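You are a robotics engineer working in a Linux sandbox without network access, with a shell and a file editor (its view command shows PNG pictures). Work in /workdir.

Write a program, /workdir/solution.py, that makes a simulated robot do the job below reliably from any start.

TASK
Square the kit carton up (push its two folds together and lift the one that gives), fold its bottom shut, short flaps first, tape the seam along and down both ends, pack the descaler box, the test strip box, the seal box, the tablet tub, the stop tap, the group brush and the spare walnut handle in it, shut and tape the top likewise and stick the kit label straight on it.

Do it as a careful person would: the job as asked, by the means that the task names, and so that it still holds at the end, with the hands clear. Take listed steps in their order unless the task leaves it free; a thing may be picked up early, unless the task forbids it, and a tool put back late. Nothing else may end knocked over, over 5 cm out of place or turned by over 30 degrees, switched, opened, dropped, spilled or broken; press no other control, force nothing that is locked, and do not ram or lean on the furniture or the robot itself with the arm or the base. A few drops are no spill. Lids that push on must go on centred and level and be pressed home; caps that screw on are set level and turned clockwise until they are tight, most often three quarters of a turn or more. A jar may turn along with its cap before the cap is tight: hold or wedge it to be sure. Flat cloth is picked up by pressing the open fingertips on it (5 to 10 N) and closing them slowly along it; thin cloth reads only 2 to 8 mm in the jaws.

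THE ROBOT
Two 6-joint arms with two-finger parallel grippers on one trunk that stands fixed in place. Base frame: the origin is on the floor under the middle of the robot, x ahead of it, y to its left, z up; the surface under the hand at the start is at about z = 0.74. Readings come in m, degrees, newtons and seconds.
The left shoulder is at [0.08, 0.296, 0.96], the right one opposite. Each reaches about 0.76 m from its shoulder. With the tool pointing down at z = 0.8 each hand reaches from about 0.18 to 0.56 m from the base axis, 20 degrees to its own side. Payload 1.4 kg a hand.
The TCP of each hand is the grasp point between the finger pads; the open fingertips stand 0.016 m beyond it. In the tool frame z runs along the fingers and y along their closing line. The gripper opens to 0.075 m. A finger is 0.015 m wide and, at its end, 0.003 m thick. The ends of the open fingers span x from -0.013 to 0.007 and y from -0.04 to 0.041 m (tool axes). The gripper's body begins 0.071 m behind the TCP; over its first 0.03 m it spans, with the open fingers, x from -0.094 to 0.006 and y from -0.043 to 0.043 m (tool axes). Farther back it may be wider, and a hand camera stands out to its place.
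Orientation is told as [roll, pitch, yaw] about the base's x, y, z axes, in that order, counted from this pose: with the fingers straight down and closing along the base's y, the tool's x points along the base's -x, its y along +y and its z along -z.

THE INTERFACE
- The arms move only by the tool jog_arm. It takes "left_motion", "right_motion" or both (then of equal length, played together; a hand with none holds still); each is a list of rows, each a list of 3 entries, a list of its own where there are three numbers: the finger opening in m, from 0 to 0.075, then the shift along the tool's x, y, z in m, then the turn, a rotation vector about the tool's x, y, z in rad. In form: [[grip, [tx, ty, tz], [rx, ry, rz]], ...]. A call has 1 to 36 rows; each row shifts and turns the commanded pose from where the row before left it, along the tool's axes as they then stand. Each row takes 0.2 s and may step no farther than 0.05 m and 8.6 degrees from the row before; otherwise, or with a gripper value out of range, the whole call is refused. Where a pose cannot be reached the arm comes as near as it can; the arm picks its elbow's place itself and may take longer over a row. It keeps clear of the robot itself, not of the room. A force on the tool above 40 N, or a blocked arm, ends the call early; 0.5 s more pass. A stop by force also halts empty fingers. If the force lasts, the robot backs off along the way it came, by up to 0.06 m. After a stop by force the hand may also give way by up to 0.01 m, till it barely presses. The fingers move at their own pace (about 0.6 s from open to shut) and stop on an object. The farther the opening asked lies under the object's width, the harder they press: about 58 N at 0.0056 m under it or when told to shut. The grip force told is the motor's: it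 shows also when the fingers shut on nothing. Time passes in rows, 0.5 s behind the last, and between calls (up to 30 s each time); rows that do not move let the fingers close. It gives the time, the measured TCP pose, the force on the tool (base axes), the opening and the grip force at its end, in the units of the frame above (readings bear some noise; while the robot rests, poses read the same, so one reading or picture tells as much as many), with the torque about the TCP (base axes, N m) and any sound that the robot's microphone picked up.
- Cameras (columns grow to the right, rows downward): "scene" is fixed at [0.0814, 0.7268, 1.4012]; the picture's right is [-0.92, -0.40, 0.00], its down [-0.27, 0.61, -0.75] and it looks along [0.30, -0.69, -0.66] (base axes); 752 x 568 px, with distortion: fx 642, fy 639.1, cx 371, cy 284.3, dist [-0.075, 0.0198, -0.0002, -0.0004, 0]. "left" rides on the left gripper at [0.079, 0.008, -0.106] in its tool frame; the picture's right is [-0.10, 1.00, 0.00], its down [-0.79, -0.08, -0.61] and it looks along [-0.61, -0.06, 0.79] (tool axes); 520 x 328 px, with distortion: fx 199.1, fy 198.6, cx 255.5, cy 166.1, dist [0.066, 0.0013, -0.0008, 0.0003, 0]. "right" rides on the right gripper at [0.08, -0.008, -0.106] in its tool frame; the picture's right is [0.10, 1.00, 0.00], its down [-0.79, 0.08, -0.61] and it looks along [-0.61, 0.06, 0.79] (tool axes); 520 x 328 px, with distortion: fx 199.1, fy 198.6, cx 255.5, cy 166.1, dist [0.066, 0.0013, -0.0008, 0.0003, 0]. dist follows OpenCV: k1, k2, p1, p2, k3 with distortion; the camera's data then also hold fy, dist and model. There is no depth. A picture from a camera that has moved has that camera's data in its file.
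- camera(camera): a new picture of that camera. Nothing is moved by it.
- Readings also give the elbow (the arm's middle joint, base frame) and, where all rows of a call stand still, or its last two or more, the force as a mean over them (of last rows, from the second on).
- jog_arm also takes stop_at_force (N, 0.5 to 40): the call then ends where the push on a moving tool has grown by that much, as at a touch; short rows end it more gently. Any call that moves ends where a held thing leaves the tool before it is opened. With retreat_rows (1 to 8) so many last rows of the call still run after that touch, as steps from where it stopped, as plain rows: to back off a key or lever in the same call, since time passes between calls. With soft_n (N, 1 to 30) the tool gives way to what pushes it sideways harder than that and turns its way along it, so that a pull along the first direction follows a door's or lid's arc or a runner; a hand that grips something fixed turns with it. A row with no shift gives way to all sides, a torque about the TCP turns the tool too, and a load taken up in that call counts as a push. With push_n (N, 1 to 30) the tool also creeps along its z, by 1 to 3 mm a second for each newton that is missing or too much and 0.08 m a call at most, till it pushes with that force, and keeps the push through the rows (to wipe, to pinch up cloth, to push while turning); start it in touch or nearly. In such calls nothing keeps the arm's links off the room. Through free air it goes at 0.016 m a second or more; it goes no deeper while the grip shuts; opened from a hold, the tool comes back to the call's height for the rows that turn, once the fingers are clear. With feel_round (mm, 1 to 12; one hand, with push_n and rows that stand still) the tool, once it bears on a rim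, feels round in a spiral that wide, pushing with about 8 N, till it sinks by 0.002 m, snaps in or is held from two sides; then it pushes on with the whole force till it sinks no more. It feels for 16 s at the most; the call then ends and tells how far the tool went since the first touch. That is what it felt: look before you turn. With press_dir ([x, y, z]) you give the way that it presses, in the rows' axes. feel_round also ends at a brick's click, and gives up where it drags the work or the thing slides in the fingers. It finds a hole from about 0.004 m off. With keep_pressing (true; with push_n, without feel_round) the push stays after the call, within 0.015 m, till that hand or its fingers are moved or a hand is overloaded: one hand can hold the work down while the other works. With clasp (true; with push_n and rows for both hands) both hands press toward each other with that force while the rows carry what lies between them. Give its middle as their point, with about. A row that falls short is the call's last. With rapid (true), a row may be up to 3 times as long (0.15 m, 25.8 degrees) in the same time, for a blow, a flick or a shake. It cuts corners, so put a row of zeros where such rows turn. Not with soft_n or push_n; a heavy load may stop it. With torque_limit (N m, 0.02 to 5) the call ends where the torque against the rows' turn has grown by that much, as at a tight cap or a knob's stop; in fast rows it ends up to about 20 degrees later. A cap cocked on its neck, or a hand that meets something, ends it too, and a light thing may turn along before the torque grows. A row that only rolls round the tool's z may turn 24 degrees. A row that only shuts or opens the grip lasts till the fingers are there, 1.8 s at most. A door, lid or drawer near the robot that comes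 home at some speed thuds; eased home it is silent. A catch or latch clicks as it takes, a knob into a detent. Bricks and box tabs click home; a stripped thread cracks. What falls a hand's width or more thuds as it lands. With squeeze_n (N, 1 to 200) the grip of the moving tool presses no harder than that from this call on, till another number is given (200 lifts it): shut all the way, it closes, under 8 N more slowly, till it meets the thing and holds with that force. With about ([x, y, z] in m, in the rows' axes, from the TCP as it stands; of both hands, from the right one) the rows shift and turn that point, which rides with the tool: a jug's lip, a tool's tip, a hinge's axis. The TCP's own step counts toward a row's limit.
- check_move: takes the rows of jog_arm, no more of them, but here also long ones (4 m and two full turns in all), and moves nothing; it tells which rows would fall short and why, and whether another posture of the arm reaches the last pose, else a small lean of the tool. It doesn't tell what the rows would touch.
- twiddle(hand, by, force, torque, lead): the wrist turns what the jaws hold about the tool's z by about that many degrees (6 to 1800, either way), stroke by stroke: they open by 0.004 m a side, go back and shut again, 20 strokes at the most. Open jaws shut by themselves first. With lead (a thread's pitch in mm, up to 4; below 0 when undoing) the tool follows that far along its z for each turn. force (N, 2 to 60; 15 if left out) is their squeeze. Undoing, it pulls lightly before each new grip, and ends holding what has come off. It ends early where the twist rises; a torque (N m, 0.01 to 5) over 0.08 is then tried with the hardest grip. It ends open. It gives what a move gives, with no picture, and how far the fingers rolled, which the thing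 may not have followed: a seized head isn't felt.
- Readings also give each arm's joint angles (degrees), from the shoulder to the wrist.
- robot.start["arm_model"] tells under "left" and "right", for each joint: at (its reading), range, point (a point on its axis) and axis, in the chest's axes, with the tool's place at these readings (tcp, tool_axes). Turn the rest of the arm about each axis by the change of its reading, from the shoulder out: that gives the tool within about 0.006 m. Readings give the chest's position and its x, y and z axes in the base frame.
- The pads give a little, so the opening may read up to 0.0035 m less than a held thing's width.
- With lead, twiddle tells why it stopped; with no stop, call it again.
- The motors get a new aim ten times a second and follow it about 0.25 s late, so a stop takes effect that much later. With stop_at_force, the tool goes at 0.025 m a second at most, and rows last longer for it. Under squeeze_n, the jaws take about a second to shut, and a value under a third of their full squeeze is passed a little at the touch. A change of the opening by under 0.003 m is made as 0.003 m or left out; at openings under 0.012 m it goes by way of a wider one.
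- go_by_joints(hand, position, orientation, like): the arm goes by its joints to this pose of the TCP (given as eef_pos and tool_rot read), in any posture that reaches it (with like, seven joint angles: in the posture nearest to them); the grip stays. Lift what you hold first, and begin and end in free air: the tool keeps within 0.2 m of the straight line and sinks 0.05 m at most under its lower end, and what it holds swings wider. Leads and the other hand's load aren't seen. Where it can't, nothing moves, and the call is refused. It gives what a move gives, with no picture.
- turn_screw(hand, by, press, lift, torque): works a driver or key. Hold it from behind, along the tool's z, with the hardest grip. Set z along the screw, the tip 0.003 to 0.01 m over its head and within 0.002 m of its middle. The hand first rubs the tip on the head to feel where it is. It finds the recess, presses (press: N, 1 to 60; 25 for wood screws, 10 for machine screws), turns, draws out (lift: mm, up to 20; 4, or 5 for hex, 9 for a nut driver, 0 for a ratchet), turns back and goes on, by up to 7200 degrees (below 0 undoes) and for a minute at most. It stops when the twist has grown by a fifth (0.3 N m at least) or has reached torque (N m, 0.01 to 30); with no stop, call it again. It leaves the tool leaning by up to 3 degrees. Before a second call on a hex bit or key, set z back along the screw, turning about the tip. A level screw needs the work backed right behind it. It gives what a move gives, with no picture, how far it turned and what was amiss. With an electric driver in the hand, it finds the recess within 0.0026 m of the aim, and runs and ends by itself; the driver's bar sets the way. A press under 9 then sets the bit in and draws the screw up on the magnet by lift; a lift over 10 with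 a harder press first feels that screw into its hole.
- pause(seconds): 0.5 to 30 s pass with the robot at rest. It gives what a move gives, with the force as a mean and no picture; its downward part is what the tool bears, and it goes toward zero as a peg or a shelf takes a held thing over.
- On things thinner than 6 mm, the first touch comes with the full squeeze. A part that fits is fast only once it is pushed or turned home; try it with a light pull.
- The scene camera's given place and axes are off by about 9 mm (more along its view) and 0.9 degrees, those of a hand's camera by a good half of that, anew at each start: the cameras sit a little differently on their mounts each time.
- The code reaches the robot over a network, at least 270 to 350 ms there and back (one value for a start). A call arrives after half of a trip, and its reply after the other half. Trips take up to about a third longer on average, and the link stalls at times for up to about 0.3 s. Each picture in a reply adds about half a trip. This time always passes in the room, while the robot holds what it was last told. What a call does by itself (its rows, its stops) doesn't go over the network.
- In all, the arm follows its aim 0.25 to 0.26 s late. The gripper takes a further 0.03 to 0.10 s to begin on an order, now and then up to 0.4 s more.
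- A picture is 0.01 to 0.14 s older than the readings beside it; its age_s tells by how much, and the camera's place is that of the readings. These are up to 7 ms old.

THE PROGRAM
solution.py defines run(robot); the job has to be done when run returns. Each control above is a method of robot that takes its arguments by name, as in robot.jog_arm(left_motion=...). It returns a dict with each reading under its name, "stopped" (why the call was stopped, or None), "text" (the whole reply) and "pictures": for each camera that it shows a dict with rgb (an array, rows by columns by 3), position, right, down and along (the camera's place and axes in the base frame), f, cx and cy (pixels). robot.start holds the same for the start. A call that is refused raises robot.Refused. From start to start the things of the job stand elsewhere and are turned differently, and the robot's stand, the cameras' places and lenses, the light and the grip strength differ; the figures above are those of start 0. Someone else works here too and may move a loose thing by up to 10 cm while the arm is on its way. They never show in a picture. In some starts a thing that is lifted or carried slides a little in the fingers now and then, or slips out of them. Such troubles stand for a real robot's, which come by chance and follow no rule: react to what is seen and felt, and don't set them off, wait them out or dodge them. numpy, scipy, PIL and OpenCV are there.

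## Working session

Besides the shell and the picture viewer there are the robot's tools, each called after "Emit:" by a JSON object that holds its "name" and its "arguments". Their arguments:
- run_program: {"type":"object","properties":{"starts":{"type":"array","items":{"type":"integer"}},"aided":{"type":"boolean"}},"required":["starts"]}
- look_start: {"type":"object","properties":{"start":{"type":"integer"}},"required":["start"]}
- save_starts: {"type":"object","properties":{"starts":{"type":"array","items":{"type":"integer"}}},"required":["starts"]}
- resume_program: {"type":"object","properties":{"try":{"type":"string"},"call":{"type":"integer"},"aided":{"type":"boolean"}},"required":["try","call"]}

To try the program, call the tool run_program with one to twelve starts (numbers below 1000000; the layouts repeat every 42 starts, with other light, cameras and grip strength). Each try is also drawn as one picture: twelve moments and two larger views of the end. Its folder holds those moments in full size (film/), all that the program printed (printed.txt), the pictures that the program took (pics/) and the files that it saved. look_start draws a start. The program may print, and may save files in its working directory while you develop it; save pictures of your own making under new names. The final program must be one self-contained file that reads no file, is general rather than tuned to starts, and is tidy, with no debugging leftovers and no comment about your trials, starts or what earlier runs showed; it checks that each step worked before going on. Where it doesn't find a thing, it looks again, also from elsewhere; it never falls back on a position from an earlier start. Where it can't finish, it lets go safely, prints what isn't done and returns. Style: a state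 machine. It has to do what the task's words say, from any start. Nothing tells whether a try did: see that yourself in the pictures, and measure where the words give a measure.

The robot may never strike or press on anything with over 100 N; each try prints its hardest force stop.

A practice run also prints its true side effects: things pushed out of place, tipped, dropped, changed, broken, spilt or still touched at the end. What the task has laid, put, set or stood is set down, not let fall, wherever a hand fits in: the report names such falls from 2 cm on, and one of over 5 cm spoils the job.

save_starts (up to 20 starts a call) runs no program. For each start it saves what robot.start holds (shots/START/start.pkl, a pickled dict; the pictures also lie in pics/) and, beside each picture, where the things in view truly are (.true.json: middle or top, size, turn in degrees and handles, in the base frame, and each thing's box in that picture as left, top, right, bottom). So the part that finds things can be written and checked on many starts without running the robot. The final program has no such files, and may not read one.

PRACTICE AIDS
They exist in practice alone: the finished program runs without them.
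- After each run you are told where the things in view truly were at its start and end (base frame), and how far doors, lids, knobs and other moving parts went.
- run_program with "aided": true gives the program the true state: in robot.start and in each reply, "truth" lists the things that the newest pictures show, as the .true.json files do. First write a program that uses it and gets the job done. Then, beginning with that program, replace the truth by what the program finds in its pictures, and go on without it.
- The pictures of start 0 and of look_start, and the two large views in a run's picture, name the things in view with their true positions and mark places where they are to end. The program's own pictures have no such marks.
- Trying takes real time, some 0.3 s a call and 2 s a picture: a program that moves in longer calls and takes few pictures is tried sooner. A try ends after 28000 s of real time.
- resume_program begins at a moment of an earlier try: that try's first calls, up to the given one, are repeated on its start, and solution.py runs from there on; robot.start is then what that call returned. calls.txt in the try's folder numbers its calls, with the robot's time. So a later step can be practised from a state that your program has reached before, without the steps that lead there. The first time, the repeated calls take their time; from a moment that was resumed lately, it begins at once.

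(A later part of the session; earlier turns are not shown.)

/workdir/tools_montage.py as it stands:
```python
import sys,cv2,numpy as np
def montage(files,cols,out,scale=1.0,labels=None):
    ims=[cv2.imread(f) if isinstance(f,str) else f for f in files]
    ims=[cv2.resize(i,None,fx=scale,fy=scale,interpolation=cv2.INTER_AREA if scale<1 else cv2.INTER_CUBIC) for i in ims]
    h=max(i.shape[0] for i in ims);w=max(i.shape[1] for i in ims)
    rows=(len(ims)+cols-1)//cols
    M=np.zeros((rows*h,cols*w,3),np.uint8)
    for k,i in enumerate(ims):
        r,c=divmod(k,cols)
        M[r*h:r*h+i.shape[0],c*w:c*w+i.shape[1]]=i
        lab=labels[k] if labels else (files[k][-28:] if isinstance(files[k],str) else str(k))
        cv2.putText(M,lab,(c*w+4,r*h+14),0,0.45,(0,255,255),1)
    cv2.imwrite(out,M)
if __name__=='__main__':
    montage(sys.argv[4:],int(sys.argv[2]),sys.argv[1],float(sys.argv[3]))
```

View /workdir/tmp/e.png

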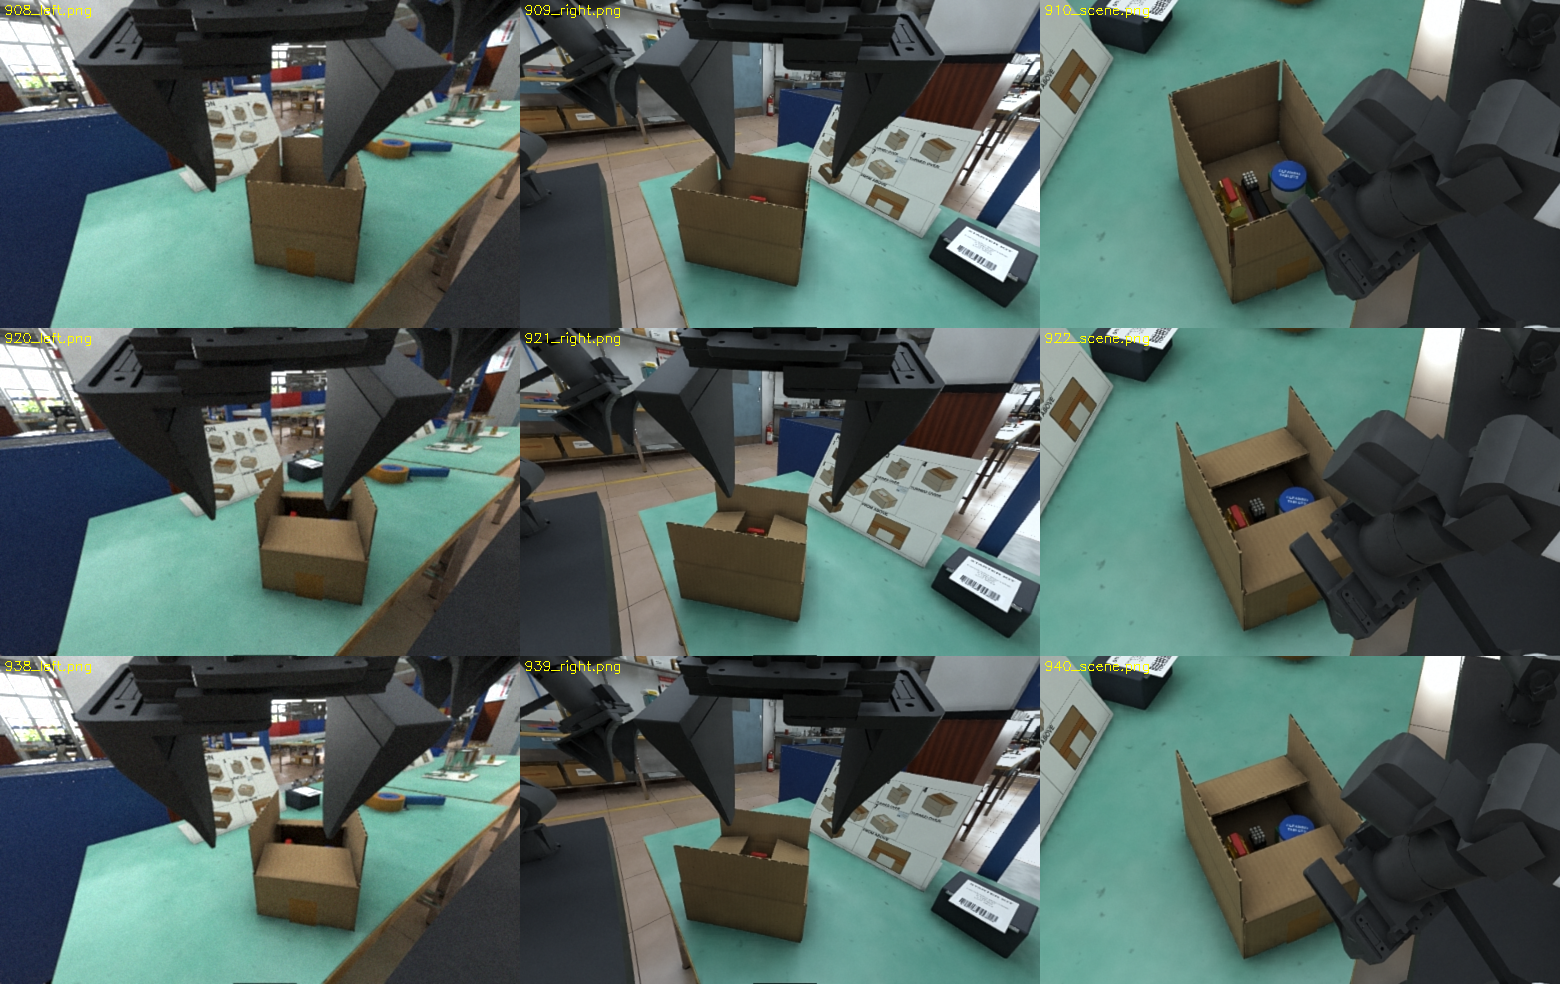

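```bash
cd /workdir && python3 - <<'EOF'
import cv2
from tools_montage import montage
ims=[];lab=[]
for s,fs in ((40,'818_scene 835_scene 849_scene 868_left'),(37,'997_scene 1013_scene 1026_scene 1047_left')):
    for f in fs.split():
        im=cv2.imread(f'runs/096_start{s}/pics/{f}.png')
        im=im[::-1,::-1][100:320,190:440] if 'scene' not in f else (im[70:290,170:420] if s==40 else im[150:370,220:470])
        ims.append(im.copy());lab.append(f'{s} {f}')
montage(ims,4,'tmp/e.png',1.9,lab)
EOF
```

```text
(no output)
```

View /workdir/tmp/e.png

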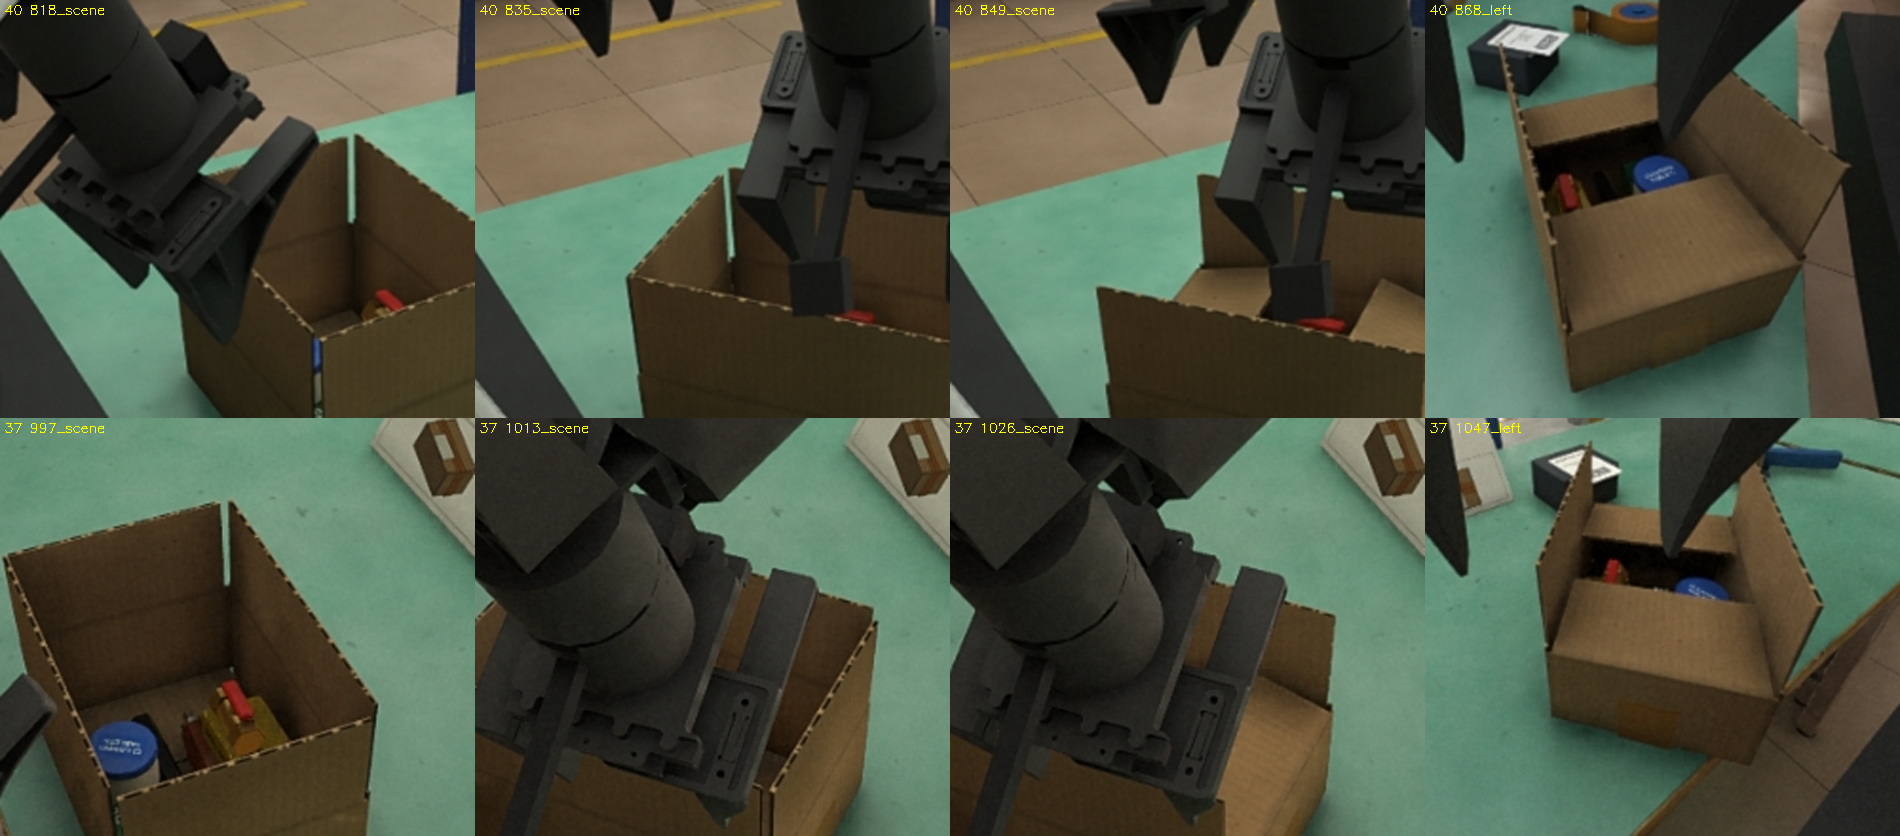

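```bash
cd /workdir && cat src/ORDER && wc -l src/*.py && cat src/tape.py
```

```text
core.py
plan.py
motion.py
camera.py
things.py
survey.py
carry.py
fold.py
tape.py
pack.py
label.py
job.py
   167 src/camera.py
   289 src/carry.py
   252 src/core.py
   202 src/dev.py
     6 src/devtail.py
   379 src/fold.py
   349 src/job.py
   109 src/label.py
   237 src/motion.py
    96 src/pack.py
   121 src/plan.py
   170 src/survey.py
   197 src/tape.py
   393 src/things.py
  2967 total
# ---------------------------------------------------------------- taping

ROLLER, ROLLER_RADIUS = vec(0.235, -0.033, 0.023), 0.0115      # in the gun's axes, as it sags in the jaws
SEAM_END = LENGTH / 2 + BOARD / 2
TAIL = 0.055


def gun_grasp(gun):
    return replace(grasp_of(gun, 0, 6), gap=0.06)


def seam_axes(carton):
    """The way that the tape is drawn, the side that the right hand is on, and up."""
    return np.array([-carton.along, -carton.across, Z])


def gun_pose(carton, grasp, place, pitch, force=np.zeros(3)):
    """The right hand with the gun's roller at a place in the seam's axes, the handle raised by `pitch`."""
    way, side, _ = axes = seam_axes(carton)
    nose = -cos(pitch) * way - sin(pitch) * Z
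    G, roller = np.column_stack([nose, np.cross(side, nose), side]), carton.top + place @ axes
    return Pose(roller + G @ (grasp.pose.p - ROLLER), G @ grasp.pose.R).pushing(force @ axes, roller)


def seam_hold(carton, height=0.0, down=0.0, along=0.0):
    """The left hand's open fingers, one on each long flap."""
    pose = tip_at(carton.top + 0.005 * carton.along + height * Z, flap_axes(carton.across, carton.along, 0, 28))
    return pose.pushing(along * carton.along - down * Z)


def side_hold(carton, height=0.0, down=0.0, along=0.0):
    """The left hand's fingers on the far long flap, beside the gun's way."""
    u, w = carton.along, carton.across
    pose = tip_at(carton.top - 0.02 * u + 0.064 * w + height * Z, tool_axes(-Z - 0.58 * w + 0.25 * u, -w))
    return pose.pushing(along * u - down * Z)


def unpressed(carton):
    """The carton before its long flaps are pressed, which turns an empty one a little."""
    return replace(carton, yaw=carton.yaw - 5 * (not carton.shut))


def tape_shows(pictures, points, normal, across):
    """For each point on a face of the carton: whether most pictures that show it well have it in another colour
    than the board on both sides, or else whether none shows it."""
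    patches = points[:, None] + vec(-0.008, 0.008, -0.055, -0.04, 0.04, 0.055)[:, None] * across
    votes = np.zeros(len(points))
    for picture in pictures:
        red, blue = (picture.sample(np.float32(tones(picture)[..., k]), patches) for k in (0, 1))
        taped = np.hypot(*(hue[:, :2].mean(1) - np.median(hue[:, 2:], 1) for hue in (red, blue))) > 0.07
        brownish = np.float32(showing(picture, "cardboard", "tape", "orange", "walnut", "brass", "black"))
        seen = (picture.sample(brownish, patches) > 0.99).all(1)
        votes += seen * (unit(picture.place - points) @ normal > 0.33) * np.where(taped, 1, -0.9)
    return votes >= 0


class Stroke:
    """Leads the gun's roller over the carton. The wrist is soft, so each step makes up for what the last fell short."""

    def __init__(self, rig, force):
        self.rig, self.carton, self.grasp, self.force = rig, rig.carton, rig.right.holds[1], force
        self.lead = np.zeros(3)

    def place(self):
        pose = self.rig.right.pose
        roller = pose.p + pose.R @ self.grasp.pose.R.T @ (ROLLER - self.grasp.pose.p)
        return seam_axes(self.carton) @ (roller - self.carton.top)

    def to(self, along, up, pitch, push=0.0, down=0.0, pressing=None):
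        """One step, with a force along the seam and one downward. On the axis `pressing` the carton sets the place."""
        wanted = vec(along, 0, up)
        pose = gun_pose(self.carton, self.grasp, wanted + self.lead, pitch, vec(push, 0, -down))
        self.rig.move(self.rig.right, pose, step=0.012, turn_step=5, carrying=True)
        miss = wanted - self.place()
        if pressing is not None:
            miss[pressing] = -0.8 * self.lead[pressing]
        self.lead = np.clip(self.lead + 0.6 * miss, -0.04, 0.04)
        return self.place()

    def on_top(self, along, up, pitch, push, down):
        """One step on the carton's top; returns the roller's height."""
        height = self.to(along, up, pitch, push, down, pressing=2)[2]
        if height < -0.012:
            raise Trouble("the roller has slipped off the top")
        return height


class Taper(Folder):
    """The robot with the tape gun."""

    def taping_spot(self):
        """The spot that the carton can be slid to by a flap and where a stroke is easiest."""
        wall, grasp = SEAM_END + ROLLER_RADIUS, gun_grasp(self.gun)
        places = ((-wall - 0.04, -TAIL, 106), (-wall, 0.012, 104), (wall - 0.02, 0.012, 34),
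                  (wall, -0.035, 32), (wall + 0.04, -TAIL, 62))

        def paths(spot):
            before = unpressed(spot)
            stroke = [gun_pose(spot, grasp, vec(along, 0, up), pitch) for along, up, pitch in places]
            return {self.left: [seam_hold(spot, 0.08), seam_hold(spot), *[side_hold(spot)] * 3, long_pinch(before, 1, 29, -0.02),
                                long_push(self.left, before, 20) + 0.02 * (Z + spot.across)],
                    self.right: stroke + [parked(self.right)] * 2}
        best = on_table((0.455 if self.carton.shut else 0.44, 0))
        held, self.right.held = self.right.held, balls_of(self.gun, grasp)
        try:
            return self.easiest(self.spots(range(-50, -25, 3)), paths, without=["carton"], touch=0.02,
                                cost=lambda spot: norm(spot.at - best) / 5 + abs(spot.yaw + 32) / 700)[0]
        finally:
            self.right.held = held

    def tape_up_the_end(self, stroke):
        """Rolls the tape up the right end and over its edge. The force is eased there, or the roller would leap."""
        carton, left, wall, push = self.carton, self.left, -SEAM_END - ROLLER_RADIUS, stroke.force + 1
        self.swing(self.right, gun_pose(carton, stroke.grasp, vec(wall - 0.04, 0, -0.04), 106), carrying=True)
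        self.swing(left, seam_hold(carton, 0.085).opened(0.06))
        self.settle(left, within=0.003)
        self.move(left, seam_hold(carton, 0.045), seam_hold(carton, 0.02, 6), seam_hold(carton, 0, 14), step=0.008)
        for short in (0.025, 0.025, 0.005):
            stroke.to(wall - short, -TAIL, 106)
        stroke.to(wall, -TAIL, 106, 3, pressing=0)
        self.move(left, seam_hold(carton, 0, 16, push - 3))
        wall = stroke.to(wall, -TAIL, 106, push, pressing=0)[0]
        for up in steps(-TAIL, 0.012, 0.0065):
            if stroke.to(wall, up, 106, np.interp(up, (-0.024, -0.008), (push, 2)), pressing=0)[0] > wall + 0.005:
                break
        self.move(left, seam_hold(carton, 0, 16))
        for along in (0.016, *[0.026] * 5):
            if stroke.to(wall + along, 0.008, 102, 1, 1, 2)[0] > wall + 0.023:
                break
        for along, down in ((0.026, 4), (0.026, 8), (0.032, 9), (0.042, 10)):
            stroke.on_top(wall + along, 0.008, 106 - 280 * along, 2, down)
        return wall + along

    def tape_along(self, stroke, first):
        """Moves the holding hand aside and rolls the tape along the seam; returns the roller's height."""
        carton, left = self.carton, self.left
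        self.move(left, left.pose + 0.01 * Z, left.pose + 0.04 * Z - 0.02 * carton.along, step=0.02)
        self.move(left, side_hold(carton, 0.03).opened(0.03), side_hold(carton), side_hold(carton, 0, 14), step=0.015)
        top = stroke.place()[2]
        for along in (*steps(first, 0.095, 0.018), 0.101, 0.107):
            height = stroke.on_top(along, top, np.interp(along, (first, 0.09), (92, 34)), 2, stroke.force)
            top = max(height, top - 0.002)
        return top

    def tape_down_the_end(self, stroke, top):
        """Rolls the tape over the left edge and down that end, and tips the gun so that its blade cuts."""
        carton, left, r = self.carton, self.left, ROLLER_RADIUS
        self.move(left, side_hold(carton, 0, 16, 4 - stroke.force))
        top = min(top, stroke.to(0.105, top, 32, 1.5, 1, 2)[2] + 0.001)
        for along in steps(0.105, SEAM_END + 0.03, 0.004):
            wall, _, height = stroke.to(along, top, 32, 1.5, 1, 2)
            if height < top - 0.005:
                break
        for _ in range(8):
            wall, _, height = stroke.to(wall + 0.003, min(height - 0.009, top - r), 32, 1, 1)
            if height < top - r - 0.001:
                break
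        for push in (0, -3, -stroke.force):
            wall = stroke.to(wall, top - r - 0.008, 32, push, 1, 0)[0]
        for up in steps(top - r - 0.008, top - r - TAIL + 0.008, 0.008):
            stroke.to(wall, up, 32, -stroke.force, 2, 0)
        self.heard = ""
        for pitch in (41, 49, 56, 63, 70):
            stroke.to(wall + max(0.0, 0.0314 * cos(112.5 - pitch) - r), up, pitch, -6, pressing=0)
            if "snap" in self.heard:
                break
        self.move(left, side_hold(carton, 0, 16))
        stroke.to(wall + 0.04, up, pitch)
        self.move(left, left.pose + 0.01 * Z, left.pose + 0.05 * Z + 0.03 * carton.across, step=0.02)

    def tape_holds(self):
        """Looks at both ends of the carton; tells whether tape lies down them and all along the seam."""
        carton, pictures = self.carton, []
        u, w = carton.along, carton.across
        for hand in self.hands.values():
            s = hand.arm.side
            poses = {view: view_of(carton.top - s * SEAM_END * u - 0.02 * Z, view[0], bearing(s * u) + view[1], view[2], dip=26)
                     for view in product((0.2, 0.24, 0.17), range(-60, 61, 15), (35, 45, 55))}
            view, ease = self.easiest(poses, lambda view: {hand: [poses[view]]}, gap=OPEN,
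                                      cost=lambda view: (1 - cos(view[1]) * cos(view[2])) / 25 + abs(view[0] - 0.2) / 10)
            if ease > 0.012:
                self.swing(hand, poses[view].opened(OPEN))
                self.pause(0.5)
                pictures.append(self.picture(hand))
        pictures.append(self.picture())
        seam = tape_shows(pictures, carton.top + np.linspace(-0.11, 0.11, 23)[:, None] * u, Z, w)
        below = carton.top - steps(0.01, 0.038, 0.007)[:, None] * Z
        ends = [tape_shows(pictures, below + s * (SEAM_END + BOARD / 2) * u, s * u, w) for s in (-1, 1)]
        return seam.all() and np.all(ends)

    def draw_tape(self, force):
        """Holds the long flaps down and draws one strip up the right end, along the seam and down the left end."""
        stroke, self.or_else = Stroke(self, force), [replace(self.carton, folds=(90.0,) * 4)]
        self.tape_down_the_end(stroke, self.tape_along(stroke, self.tape_up_the_end(stroke)))
        self.carton, self.or_else = self.or_else[0], [self.carton]
```

```bash
cd /workdir && cat src/job.py
```

```text
# ---------------------------------------------------------------- the job, state by state

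class Job(Labeller):
    """Each state does a step, checks it and names the next state."""

    MOST_VISITS = {"pack": 30, "recover": 10, "place_flat": 12, "turn_over": 9, "take_gun": 12,
                   "check_flaps": 12, "face_carton": 14}
    AFTER_TROUBLE = {"loosen": "place_flat", "square": "place_flat", "stand_up": "place_flat",
                     "tape_seam": "check_flaps", "lay_gun": "check_flaps", "stick_label": "take_label"}

    def __init__(self, robot):
        super().__init__(robot)
        self.to_do = ["square the carton", "fold and tape the bottom", "pack the items", "fold and tape the top",
                      "stick the label straight on", "put the tape gun back"]
        self.visits = Counter()
        self.bench = self.keep_out = self.interrupted = None

    def work(self, state):
        """Runs the states to their end; returns False if one of them has been tried too often."""
        self.visits.clear()
        while state is not None:
            name = state.__name__
            self.visits[name] += 1
            if self.visits[name] > self.MOST_VISITS.get(name, 6):
                return False
            state = self.step(state)
        return True

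    def step(self, state):
        try:
            return state()
        except Exception as trouble:
            print(f"Trouble in {state.__name__}: {trouble}")
            if state != self.recover:
                self.interrupted = state.__name__
            return self.recover

    def done(self, part):
        if part in self.to_do:
            self.to_do.remove(part)
            self.visits.clear()

    # ------------------------------------------------ getting ready

    def survey(self):
        pictures = self.calibrate()
        carton, fit = flat_carton(pictures, self.on_the_table)
        if fit.agreement < 0.8:
            raise Trouble("the carton was not found")
        self.seek(self.leaflet, self.label, self.gun, *self.items, pictures=pictures)
        self.carton = carton
        self.plan_bench()
        return self.clear

    def leeway(self, flat):
        """The room between the flat carton and what stands on the table."""
        return gap_between(flat.block(), (replace(self.label, size=(0.12, 0.118, FEEDER_HEIGHT), offset=0.026 * Y), self.leaflet))

    def plan_bench(self):
        """Chooses where to square the carton, and marks the parts of the table that the work needs."""
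        def paths(flat):
            return {self.left: [pin_pose(flat, 0.03, 0.02), pin_pose(flat, 0.016, 0), stop_pose(flat, 0.018)],
                    self.right: [fork_pose(flat, 2, 0.007)[0].opened(OPEN) + 0.02 * flat.along]
                    + [fork_pose(flat, skew, 0.03)[0] for skew in (60, 125)]}
        places = [Carton(on_table(place), place[2]) for place in
                  product(np.arange(0.39, 0.48, 0.01), np.arange(-0.04, 0.21, 0.02), range(-81, -106, -3))]
        costs = {flat: (abs(flat.at[1]) + abs(flat.at[0] - 0.44)) / 15 + abs(flat.yaw + 92) / 3000
                 + max(0.0, 0.01 - self.ease(self.clasps(replace(flat, skew=90.0)), ["carton", self.gun, *self.items]))
                 for flat in places if self.on_the_table(pin_pose(flat, 0.02, 0).tip) and self.leeway(flat) > 0.012}
        self.bench, _ = self.easiest(costs, paths, costs.get, without=["carton", self.gun, *self.items])
        self.keep_out = [grown(flat.block(), 0.02) for flat in (self.carton, self.detour(), self.bench)]
        self.keep_out += [block(self.bench.at - 0.015 * X, 0, (0.14, 0.84, 0.1)), block(vec(0.39, 0), 0, (0.19, 0.82, 0.1)),
                          block(vec(0.41, 0), 0, (0.36, 0.4, 0.1))]

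    def detour(self):
        """A place short of the bench by way of which the flat carton gets past the label's feeder."""
        def squeeze(via):
            gaps = [self.leeway(flat) for flat in self.carton.way_to(via, self.bench)]
            return np.maximum(0.015 - vec(*gaps), 0).sum() + norm(via.at - self.bench.at) / 50
        return min((replace(self.bench, at=self.bench.at - back * X) for back in np.arange(0, 0.13, 0.03)), key=squeeze)

    def clear(self):
        gun = self.gun
        if gun.home is None or gap_to(gun, gun.at, self.keep_out) < -0.02:
            self.stow_gun()
            return self.clear
        self.put_aside(self.keep_out)
        return self.place_flat

    def gun_places(self, xs, ys, yaws):
        """Places out of the way for the tape gun, the handiest first."""
        best = self.right.arm.base + 0.42 * heading(-45)
        return sorted(self.free_places(self.gun, xs, ys, yaws, self.keep_out),
                      key=lambda place: norm((place[0] - best)[:2]) + abs(wrap(place[1] - 40)) / 300)

    def gun_rests(self):
        """Places where the tape gun lies ready to be taken up for use."""
        places = self.gun_places(np.arange(0.24, 0.47, 0.02), np.arange(-0.68, -0.45, 0.02), range(20, 71, 10))
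        return [place for place in places if self.grasp_ease(self.right, self.gun, gun_grasp(self.gun), *place) > 0.02]

    def plain_gun_grasps(self):
        """Grasps with the camera behind the gun or else over it. Those that lean over its roll hold the handle higher up."""
        gun = self.gun
        ways = [(180, lean, 0.015 + 0.008 * (lean > 0)) for lean in (-15, -5, -25, 8, 13, 18)]
        ways += [(0, lean, -0.015) for lean in (6, 18, 28, -10, -25)]
        grasps = [grasp_of(gun, spin, lean, tilt, slide=slide) for tilt in (0, -14, 14) for spin, lean, slide in ways]
        grasps = [replace(grasp, pose=grasp.pose + 0.011 * (grasp.pose.R[0, 2] < 0) * Z, gap=0.06) for grasp in grasps]
        return [grasp for grasp in grasps if self.grasp_ease(self.right, gun, grasp, gun.at, gun.yaw) > 0.005]

    def stow_gun(self):
        """Takes the tape gun to a rest, or else part of the way there."""
        gun, xs, ys = self.gun, np.arange(0.24, 0.6, 0.03), np.arange(-0.68, -0.3, 0.03)
        halfway = self.gun_places(xs, ys, [gun.yaw + wrap(40 - gun.yaw) / 2])
        if not self.carry(self.right, gun, self.gun_rests() + halfway, self.plain_gun_grasps):
            self.drag_in(self.right, gun)

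    # ------------------------------------------------ squaring the carton

    def place_flat(self):
        self.see_carton()
        carton, bench = self.carton, self.bench
        if carton.standing:
            return self.fold_short_flaps
        if carton.skew > 15:
            return self.stand_up if carton.skew > 75 else self.square
        if carton.near(bench, 0.017, 5):
            return self.loosen
        self.slide(self.detour(), bench)
        return self.place_flat

    def loosen(self):
        if not self.break_open():
            return self.place_flat
        self.carton = replace(self.carton, skew=10.0)
        self.see_carton()
        return self.square

    def square(self):
        self.or_else = [replace(self.carton, skew=skew) for skew in (8.0, 50.0, 92.0)]
        self.push_square()
        self.carton = self.or_else.pop()
        return self.place_flat

    def stand_up(self):
        self.done("square the carton")
        self.roll()
        return self.place_flat

    # ------------------------------------------------ shutting the end that is up

    def fold_short_flaps(self):
        def paths(carton):
            return self.each(lambda hand: [short_pinch(hand, carton, 0.04), short_ready(hand, carton, 0.05)]
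                             + [short_push(hand, carton, fold) for fold in (0, 30, 90, 135)]
                             + [astride(hand, carton, depth, 0.06) for depth in (-0.08, 0.0)]
                             + [long_pinch(carton, -1, 0, -0.03) if hand is self.left else parked(hand)])
        if self.carton.folds[1] == 0:
            spot, _ = self.easiest(self.spots(range(-75, -49, 5)), paths, without=["carton"],
                                   cost=lambda spot: max(spot.at[0] - 0.4, 0) / 5 - (spot.yaw + 50) / 1000)
            squared = self.steer(spot)
            self.see_carton()
            if not squared and self.visits["fold_short_flaps"] < 3:
                return self.fold_short_flaps
            held_up = self.fold_short()
            if self.carton.shut and len(held_up) == 1:
                self.see_carton()
                self.shift_tub(*held_up)
                self.fold_short()
        return self.crease_short_flaps

    def crease_short_flaps(self):
        self.carton = replace(self.carton, skew=90.0)
        self.see_carton()
        return self.bend_long_flaps if self.crease_short() else self.fold_short_flaps

    def bend_long_flaps(self):
        """Bends the far long flap, then the near one. One that springs right back has met a short flap."""
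        def pinches(carton):
            return {self.left: [long_pinch(carton, side, fold, depth)
                                for side in (1, -1) for fold, depth in ((0, -0.03), (50, 0.03), (27, -0.035))]}
        self.see_carton()
        if self.carton.folds[2] < 15:
            spot, _ = self.easiest(self.spots(range(-58, -29, 4)), pinches, without=["carton"],
                                   cost=lambda spot: norm(spot.at - self.carton.at) / 10)
            self.bend_long(-1, 48, spot)
            self.see_carton()
        if self.carton.folds[2] < 6:
            return self.crease_short_flaps
        self.bend_long(1, 52, unpressed(self.taping_spot()))
        return self.press_long_flaps

    def press_long_flaps(self):
        self.see_carton()
        return self.check_flaps if self.press_long() else self.press_long_flaps

    def check_flaps(self):
        """Tape holds the long flaps down, or else the carton has to stand well for taping."""
        self.see_carton()
        if min(self.carton.folds) > 70 and self.visits["tape_seam"]:
            self.carton = replace(self.carton, folds=(90.0,) * 4)
            return self.face_carton
        placed = self.carton.near(self.taping_spot(), 0.035, 9)
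        return self.take_gun if placed or self.visits["bend_long_flaps"] > 2 else self.bend_long_flaps

    def take_gun(self):
        gun, rests = self.gun, self.gun_rests()
        if self.grasp_ease(self.right, gun, gun_grasp(gun), gun.at, gun.yaw) < 0.008:
            self.stow_gun()
            return self.take_gun
        if not self.take_up(self.right, gun, gun_grasp(gun)):
            return self.take_gun
        self.right.taken_from = rests[0] if rests else self.right.taken_from
        return self.tape_seam

    def tape_seam(self):
        """Each new try presses the tape on harder."""
        self.draw_tape(min(6 + self.visits["tape_seam"], 9))
        return self.lay_gun

    def lay_gun(self):
        self.park(self.left)
        self.set_down(self.right, *self.right.taken_from)
        return self.check_flaps

    def slid_to_best(self, yaw, place, paths):
        """Slides the carton to the spot near this place that suits the poses best, unless it stands about as well."""
        spot, ease = self.easiest(self.spots([yaw]), paths, lambda spot: norm(spot.at - place) / 6, without=["carton"])
        if self.carton.near(spot, 0.035, 12) and self.ease(paths(self.carton), ["carton"]) > min(0.012, ease - 0.008):
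            return False
        self.slide(spot)
        self.see_carton()
        return True

    def face_carton(self):
        """Turns the taped carton to face the robot, ready to be turned over or labelled."""
        yaw, paths = (-95, self.labelling) if self.carton.shut else (-90, self.clasps)
        return self.face_carton if self.slid_to_best(yaw, on_table((0.42, 0)), paths) else self.check_tape

    def check_tape(self):
        if self.tape_holds():
            self.done("fold and tape the top" if self.carton.shut else "fold and tape the bottom")
        elif self.visits["tape_seam"] < 3:
            for _ in range(2):
                self.slide(self.taping_spot())
                self.see_carton()
            return self.take_gun
        return self.take_label if self.carton.shut else self.turn_over

    # ------------------------------------------------ packing

    def turn_over(self):
        """Rolls the carton twice, so that it stands on its taped bottom."""
        carton = self.carton
        if carton.standing and carton.shut:
            return self.pack
        if not self.slid_to_best(-90, on_table((0.42 if carton.standing else 0.38, 0)), self.clasps):
            self.roll()
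            self.see_carton()
        return self.turn_over

    def pack(self):
        thing = next((thing for name in SLOTS for thing in self.standing_about() if thing.name == name), None)
        if thing is None:
            self.done("pack the items")
            self.see_carton()
            return self.fold_short_flaps
        self.put_in(thing)
        return self.pack

    # ------------------------------------------------ the label

    def take_label(self):
        if self.right.holds:
            return self.stick_label
        self.park(self.left)
        self.look_for(self.right, self.label)
        return self.stick_label if self.peel_label() else self.take_label

    def stick_label(self):
        self.lay_label()
        return self.rub_label

    def rub_label(self):
        found = self.label_on_top(self.see_carton())
        if found is None:
            return self.take_label
        self.wipe_label(found[0])
        found = self.label_on_top(self.see_carton())
        if found is not None and abs(found[1]) < 6:
            self.done("stick the label straight on")
        return self.return_gun

    # ------------------------------------------------ ending and mending

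    def return_gun(self):
        gun = self.gun
        if gun.home is not None and (norm(gun.at - gun.home[0]) > 0.025 or abs(wrap(gun.yaw - gun.home[1])) > 15):
            at, yaw = gun.home
            places = [(at + vec(x, y, 0), yaw) for x, y in ((0, 0), (0, -0.015), (0.015, 0), (-0.015, 0), (0, 0.015))]
            if not self.carry(self.right, gun, places, self.plain_gun_grasps):
                self.stow_gun()
            self.look_for(self.right, gun)
            return self.return_gun
        self.done("put the tape gun back")
        return self.withdraw

    def withdraw(self):
        self.park(self.left, self.right)
        return None

    def free_hands(self):
        """Backs the hands off from what they touch, sets down what they carry and finds what they have lost."""
        self.pause(2)
        for hand in self.hands.values():
            hand.relax()
            if hand.holds and hand.holds[0] is not self.label and not hand.holds[1].filled(hand.gap):
                self.note_loss(hand)
            if not hand.holds:
                self.set_grip(hand, min(hand.gap + 0.02, OPEN))
            if self.room(hand, hand.q)[0] < 0.02:
                self.move(hand, hand.aim.ahead(-0.03) + 0.03 * Z, step=0.01)
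        for hand in self.hands.values():
            if hand.holds and hand.holds[0] is not self.label:
                self.make_way(hand)
                self.set_down(hand, *hand.taken_from)
        while self.astray:
            self.find_lost(*self.astray[0])
            del self.astray[0]

    def recover(self):
        """After a step has gone wrong, sees how things stand and takes the work up again."""
        self.free_hands()
        if self.carton is not None:
            self.see_carton()
        return getattr(self, self.AFTER_TROUBLE.get(self.interrupted, self.interrupted))

    def give_up(self):
        self.free_hands()
        if self.right.holds:
            self.put_label_back()
        return self.return_gun


def run(robot):
    job = Job(robot)
    if not job.work(job.survey):
        job.work(job.give_up)
    if job.to_do:
        print("Not done: " + ", ".join(job.to_do))
```

```bash
cd /workdir && sed -n 150,379p src/fold.py
```

```text
        self.carton = goals[-1]

    def pin_down(self, outside, height):
        """Lowers the left fingertips at the flat carton's near edge and then presses; returns their height."""
        pose = pin_pose(self.carton, outside, height)
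        self.move(self.left, pose, step=0.003)
        self.both({self.left: pose.pushing(0.5 * self.carton.across - 7 * Z)}, 4)
        return self.left.pose.tip[2] - TABLE

    def pin(self):
        """Feels for the strip of the lower sheet that stands out and presses on it; returns its felt height."""
        carton, left = self.carton, self.left
        table = self.pin_down(0.016, 0.001)
        inside, clear = 0.009, 0.0058
        for _ in range(4):
            self.move(left, left.aim.slack(), pin_pose(carton, 0.016, table + 0.02))
            hover = table + clear
            for outside in np.linspace(0.014, -inside, 4):
                self.move(left, pin_pose(carton, outside, hover), step=0.004)
                hover += 0.7 * (TABLE + table + clear - left.pose.tip[2])
            height = self.pin_down(-inside, table + 0.0025)
            if height > table + 0.0055:
                clear -= 0.001
            elif height < table + 0.0008:
                inside, clear = inside + 0.004, clear + 0.0005
            else:
                return height
        return None

    def break_open(self):
        """Holds the lower sheet down by its edge and pushes the right fold toward the left one, so that it rises.
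        Returns whether the hold lasted."""
        carton, left, right = self.carton, self.left, self.right

        def push(skew, share=1.0):
            pose, touch = fork_pose(carton, skew, np.interp(skew, (10, 60), (0.007, 0.018)))
            along, up = np.interp(skew, (2, 25, 60), (3.5, 4, 3.8)), np.interp(skew, (2, 25, 60), (1, 0.6, -0.3))
            return pose.pushing(share * (up * Z - along * (carton.along + 0.45 * carton.across)), touch)
        ready = push(2).slack() + 0.015 * carton.along
        self.swing_both({left: pin_pose(carton, 0.016, 0.04).opened(0.0), right: (ready + 0.05 * Z).opened(OPEN)})
        self.settle(left, right, within=0.002)
        self.both({left: pin_pose(carton, 0.016, 0.012), right: ready.pushing(-0.5 * Z)}, 5)
        strip = self.pin()
        holding = lambda: strip is not None and left.pose.tip[2] > TABLE + strip - 0.0013
        if holding():
            self.move(right, push(2), step=0.008)
            self.play({right: [push(skew) for skew in steps(2, 35, 3)]})
        held = holding()
        if held:
            self.play({right: [push(skew) for skew in steps(35, 60, 3)]})
            self.play({right: [push(skew, np.interp(skew, (15, 60), (0.1, 0.8))) for skew in steps(60, 10, 5)]})
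        elif strip is not None:
            self.play({right: [push(skew, 0) for skew in steps(35, 5, 5)]})
        self.move(right, right.aim.slack() + 0.03 * carton.along + 0.01 * Z, right.aim.slack() + 0.03 * carton.along + 0.06 * Z)
        self.move(left, left.pose + 0.003 * Z, pin_pose(carton, 0.005, 0.06), step=0.015)
        return held

    def push_square(self):
        """Pushes the two folds together, and the short walls on past upright, so that they stay square."""
        carton, left, right = self.carton, self.left, self.right
        u, first = carton.along, carton.skew
        along = lambda skew: np.interp(skew, (15, 45, 60, 90, 110, 135), (8, 6.5, 5.5, 3.5, 2, 1))
        down = lambda skew: np.interp(skew, (15, 45, 60, 90, 100, 120, 135), (0, 1.5, 2, 4, 6, 5, 4))
        stop = lambda force: stop_pose(carton).pushing(force * u - 2 * Z)

        def push(skew, along, down):
            pose, touch = fork_pose(carton, skew, np.interp(skew, (2, 10, 60, 90, 135), (0.008, 0.016, 0.022, 0.024, 0.034)))
            return pose.pushing(-along * u - down * Z, touch)

        def squeeze(skews, share=1.0):
            self.play({left: [stop(share * along(skew)) for skew in skews],
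                       right: [push(skew, share * along(skew), share * down(skew)) for skew in skews]})
        ready = push(first, 0, 0) + 0.02 * u
        self.swing_both({left: stop_pose(carton, 0.018, 0.05).opened(0.0), right: (ready + 0.05 * Z).opened(OPEN)})
        self.settle(left, right, within=0.003)
        self.both({left: stop_pose(carton, 0.018, 0.003), right: ready}, 5)
        for force in (2, along(first)):
            self.both({left: stop(force), right: push(first, force, 0)}, 6)
        midway = max(52.0, first + 5)
        squeeze(steps(first, midway, 2.5))
        if norm(left.pose.tip - right.pose.tip) > norm(left.aim.tip - right.aim.tip) + 0.024:
            squeeze(steps(midway, first, 5), 0.2)
            self.both({left: stop_pose(carton, 0.025, 0.05), right: ready + 0.02 * Z})
            return
        squeeze(steps(midway, max(100.0, midway + 3), 2.5))
        self.move(left, stop_pose(carton, 0.04, 0.04), stop_pose(carton, 0.14, 0.1, 15))
        self.play({right: [push(skew, along(skew), down(skew)) for skew in steps(100, 136, 3)]})
        self.pause(2)
        self.play({right: [push(skew, 0, np.interp(skew, (95, 130), (-3, 2))) for skew in steps(136, 85, 5)]})
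        self.move(right, right.aim.slack() + 0.05 * (u + Z))

    def roll_plan(self, carton, x):
        """For rolling the carton away from the robot by a quarter turn: the way of the point between the hands,
        as (point, long axis, pitch), and the carton after it."""
        below = carton.middle[2] - TABLE
        ahead = WIDTH / 2 + BOARD if carton.standing else LONG_HINGE + (BOARD / 2 if carton.shut else FLAP)
        first = carton.middle - 0.035 * carton.across
        way = []
        for angle, lift in [(0, 0), (0, 0.005)] + [(a, 0.012) for a in range(5, 91, 5)] + [(90, 0.006), (90, 0), (90, -0.005)]:
            share = min(angle / 60, 1.0)
            place = first + vec(angle / 90 * (x - first[0]), -share * first[1], 0)
            point = on_table(place, below * cos(angle) + (ahead + 0.035) * sin(angle) + lift)
            way.append((point, heading(carton.yaw + share * (-90 - carton.yaw)), 37 + angle))
        if carton.standing:
            return way, Carton(on_table((x, 0)), -90.0, 90.0, shut=True)
        return way, Carton(on_table((x, 0)), -90.0, carton.skew, standing=True, shut=carton.shut)

    def clasps(self, carton):
        return self.each(lambda hand: [clasp_pose(hand, *at) for at in self.roll_plan(carton, 0.38)[0][:13:4]])

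    def roll(self):
        """Clasps the carton by its short walls, off their middle, and lets it turn between the fingertips."""
        def leaving(hand, way):
            point, u, pitch = way[-2]
            return [clasp_pose(hand, point + 0.003 * Z, u, pitch - 5, 0.018),
                    clasp_pose(hand, point + 0.03 * Z, u, pitch - 45, 0.06)]

        def poses(x):
            way = self.roll_plan(self.carton, x)[0]
            return self.each(lambda hand: [clasp_pose(hand, *at) for at in way[10::5]] + leaving(hand, way))
        places = [x for x in np.arange(0.32, 0.45, 0.01) if x > self.edges[0][0] + 0.11]
        x, _ = self.easiest(places, poses, lambda x: abs(x - 0.37) / 50, without=["carton"])
        way, after = self.roll_plan(self.carton, x)
        first, u, pitch = way[0]
        pressing = lambda hand, point, u, pitch: clasp_pose(hand, point, u, pitch).pushing(4 * hand.arm.side * u + 0.5 * Z)
        self.swing_both(self.each(lambda hand: clasp_pose(hand, first + 0.07 * Z, u, pitch + 15, 0.04).opened(0.0)))
        self.both(self.each(lambda hand: clasp_pose(hand, first, u, pitch, 0.025)))
        self.settle(self.left, self.right, within=0.003)
        self.both(self.each(lambda hand: pressing(hand, *way[0])), 8)
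        self.carton, self.or_else = after, [self.carton]
        self.play(self.each(lambda hand: [pressing(hand, *at) for at in way[1:]]))
        self.both(self.each(lambda hand: leaving(hand, way)[0]), 4)
        self.both(self.each(lambda hand: leaving(hand, way)[1]))

    def steer(self, goal):
        """Takes the open carton by its short flaps and slides it to a new place.
        Returns whether both were gripped, which squares it."""
        start = self.carton
        self.swing_both(self.each(lambda hand: short_pinch(hand, start, 0.06).opened(0.045)))
        self.settle(self.left, self.right, within=0.003)
        self.both(self.each(lambda hand: short_pinch(hand, start)), 4)
        self.play(self.each(lambda hand: [hand.aim.opened(0.0)]), squeeze_n=30)
        gripped = [hand.gap > 0.001 for hand in self.hands.values()]
        if any(gripped):
            self.track(self.each(lambda hand: [short_pinch(hand, carton) for carton in start.way_to(goal, goal)]),
                       chunk=4, most=6.0, within=0.004)
            self.carton = goal
        self.play(self.each(lambda hand: [hand.aim.opened(0.045)]))
        self.both(self.each(lambda hand: short_pinch(hand, self.carton, 0.06)))
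        return all(gripped)

    def fold_short(self, farthest=135):
        """Folds both short flaps at once, and well past level, as they spring back. Returns the hands that were held up."""
        carton = self.carton
        force = lambda fold: np.interp(fold, (0, 15, 90, 135), (1, 5.5, 5.5, 7.5))
        self.swing_both(self.each(lambda hand: short_ready(hand, carton, 0.05)))
        self.settle(self.left, self.right, within=0.003)
        self.both(self.each(lambda hand: short_ready(hand, carton)), 4)
        self.play(self.each(lambda hand: [short_push(hand, carton, fold, force(fold)) for fold in (0, *steps(0, farthest, 5))]))
        self.carton, held_up = replace(carton, folds=(0.0, 70.0, 0.0, 70.0)), self.held_up()
        self.play(self.each(lambda hand: [short_push(hand, carton, fold) for fold in steps(farthest, 60, 8)]))
        self.both(self.each(lambda hand: astride(hand, carton, -0.055, 0.06, 0.008)))
        return held_up

    def crease_short(self, farthest=152):
        """Squeezes each short flap against its wall so far that it springs back to level.
        Returns False if a hand is held up by a flap that still stands."""
        carton, depth = self.carton, 0.032
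        hinge = carton.middle[2] + SHORT_HINGE
        self.swing_both(self.each(lambda hand: astride(hand, carton, -0.09, 0.06, 0.008)))
        self.both(self.each(lambda hand: astride(hand, carton, -0.04, 0.06, 0.008)))
        self.settle(self.left, self.right, within=0.002)
        force = lambda deep: np.interp(deep, (-0.02, 0), (0, -6)) * Z
        self.play(self.each(lambda hand: [astride(hand, carton, deep, 0.06, 0.008).pushing(force(deep))
                                          for deep in steps(-0.04, depth, 0.008)]))
        down = not self.held_up()
        if down:
            self.track(self.each(lambda hand: [astride(hand, carton, depth, gap).pushing(-5 * Z)
                                               for gap in (0.05, 0.042, 0.034, 0.034)]), within=0.002, most=5.0, squeeze_n=200)
            gap = lambda hand: BOARD + (hinge - hand.pose.tip[2]) * np.tan(np.radians(180 - farthest))
            self.play(self.each(lambda hand: [astride(hand, carton, depth, gap(hand)).pushing(-5 * Z)] * 2))
        self.play(self.each(lambda hand: [astride(hand, carton, depth, gap, 0.004) for gap in (0.036, 0.05) if down]
                            + [astride(hand, carton, deep, 0.06, 0.008) for deep in steps(depth, -0.09, 0.02)]))
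        self.carton = replace(carton, folds=(carton.folds[0], 90.0 * down, carton.folds[2], 90.0 * down))
        return down

    def bend_long(self, side, farthest, goal=None):
        """Pinches a long flap and bends it over; with a goal, then slides the carton there by it."""
        carton, left = self.carton, self.left
        first = carton.folds[1 - side]
        self.make_way(left)
        self.swing(left, long_pinch(carton, side, first, -0.03).opened(0.04))
        self.settle(left, within=0.003)
        self.move(left, long_pinch(carton, side, first), step=0.015)
        self.set_grip(left, 0.0, squeeze_n=200)
        if left.gap < 0.001:
            self.set_grip(left, 0.04)
            self.move(left, long_pinch(carton, side, first, -0.03))
            raise Trouble("a long flap was not gripped")
        self.play({left: [long_pinch(carton, side, fold, lead=min(fold, 5)).pushing(-5 * Z)
                          for fold in (first, *steps(first, farthest, 5))]})
        rest = 0.55 * farthest
        self.play({left: [long_pinch(carton, side, fold).pushing(-2 * Z) for fold in steps(farthest, rest, 5)]})
        if goal is not None:
            self.track({left: [long_pinch(moved, side, rest) for moved in carton.way_to(goal, goal)]}, within=0.004)
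            carton = goal
        self.set_grip(left, 0.035)
        self.move(left, long_pinch(carton, side, rest, -0.035))
        folds = list(carton.folds)
        folds[1 - side] = rest
        self.carton = replace(carton, folds=tuple(folds))

    def press_long(self):
        """Pushes both long flaps down together; returns whether they went all the way."""
        carton = self.carton
        first = min(carton.folds[0], carton.folds[2]) - 5
        outward = lambda hand: hand.arm.side * carton.across
        self.swing_both(self.each(lambda hand: (long_push(hand, carton, first) + 0.03 * Z + 0.035 * outward(hand)).opened(0.0)))
        self.settle(self.left, self.right, within=0.003)
        self.both(self.each(lambda hand: long_push(hand, carton, first) + 0.012 * outward(hand)))
        force = lambda fold: np.interp(fold - first, (5, 25, 70), (0, 4.5, 6))
        self.track(self.each(lambda hand: [long_push(hand, carton, fold, force(fold)) for fold in steps(first, 90, 4)]),
                   most=6.0, within=0.006)
        down = max(hand.pose.tip[2] for hand in self.hands.values()) < carton.top[2] + 0.014
        self.play(self.each(lambda hand: [long_push(hand, carton, fold) for fold in (80, 70, 60, 50)]))
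        self.both(self.each(lambda hand: hand.aim + 0.05 * Z + 0.06 * outward(hand)))
        self.carton = replace(carton, folds=(47.0, carton.folds[1], 47.0, carton.folds[3]))
        return down
```

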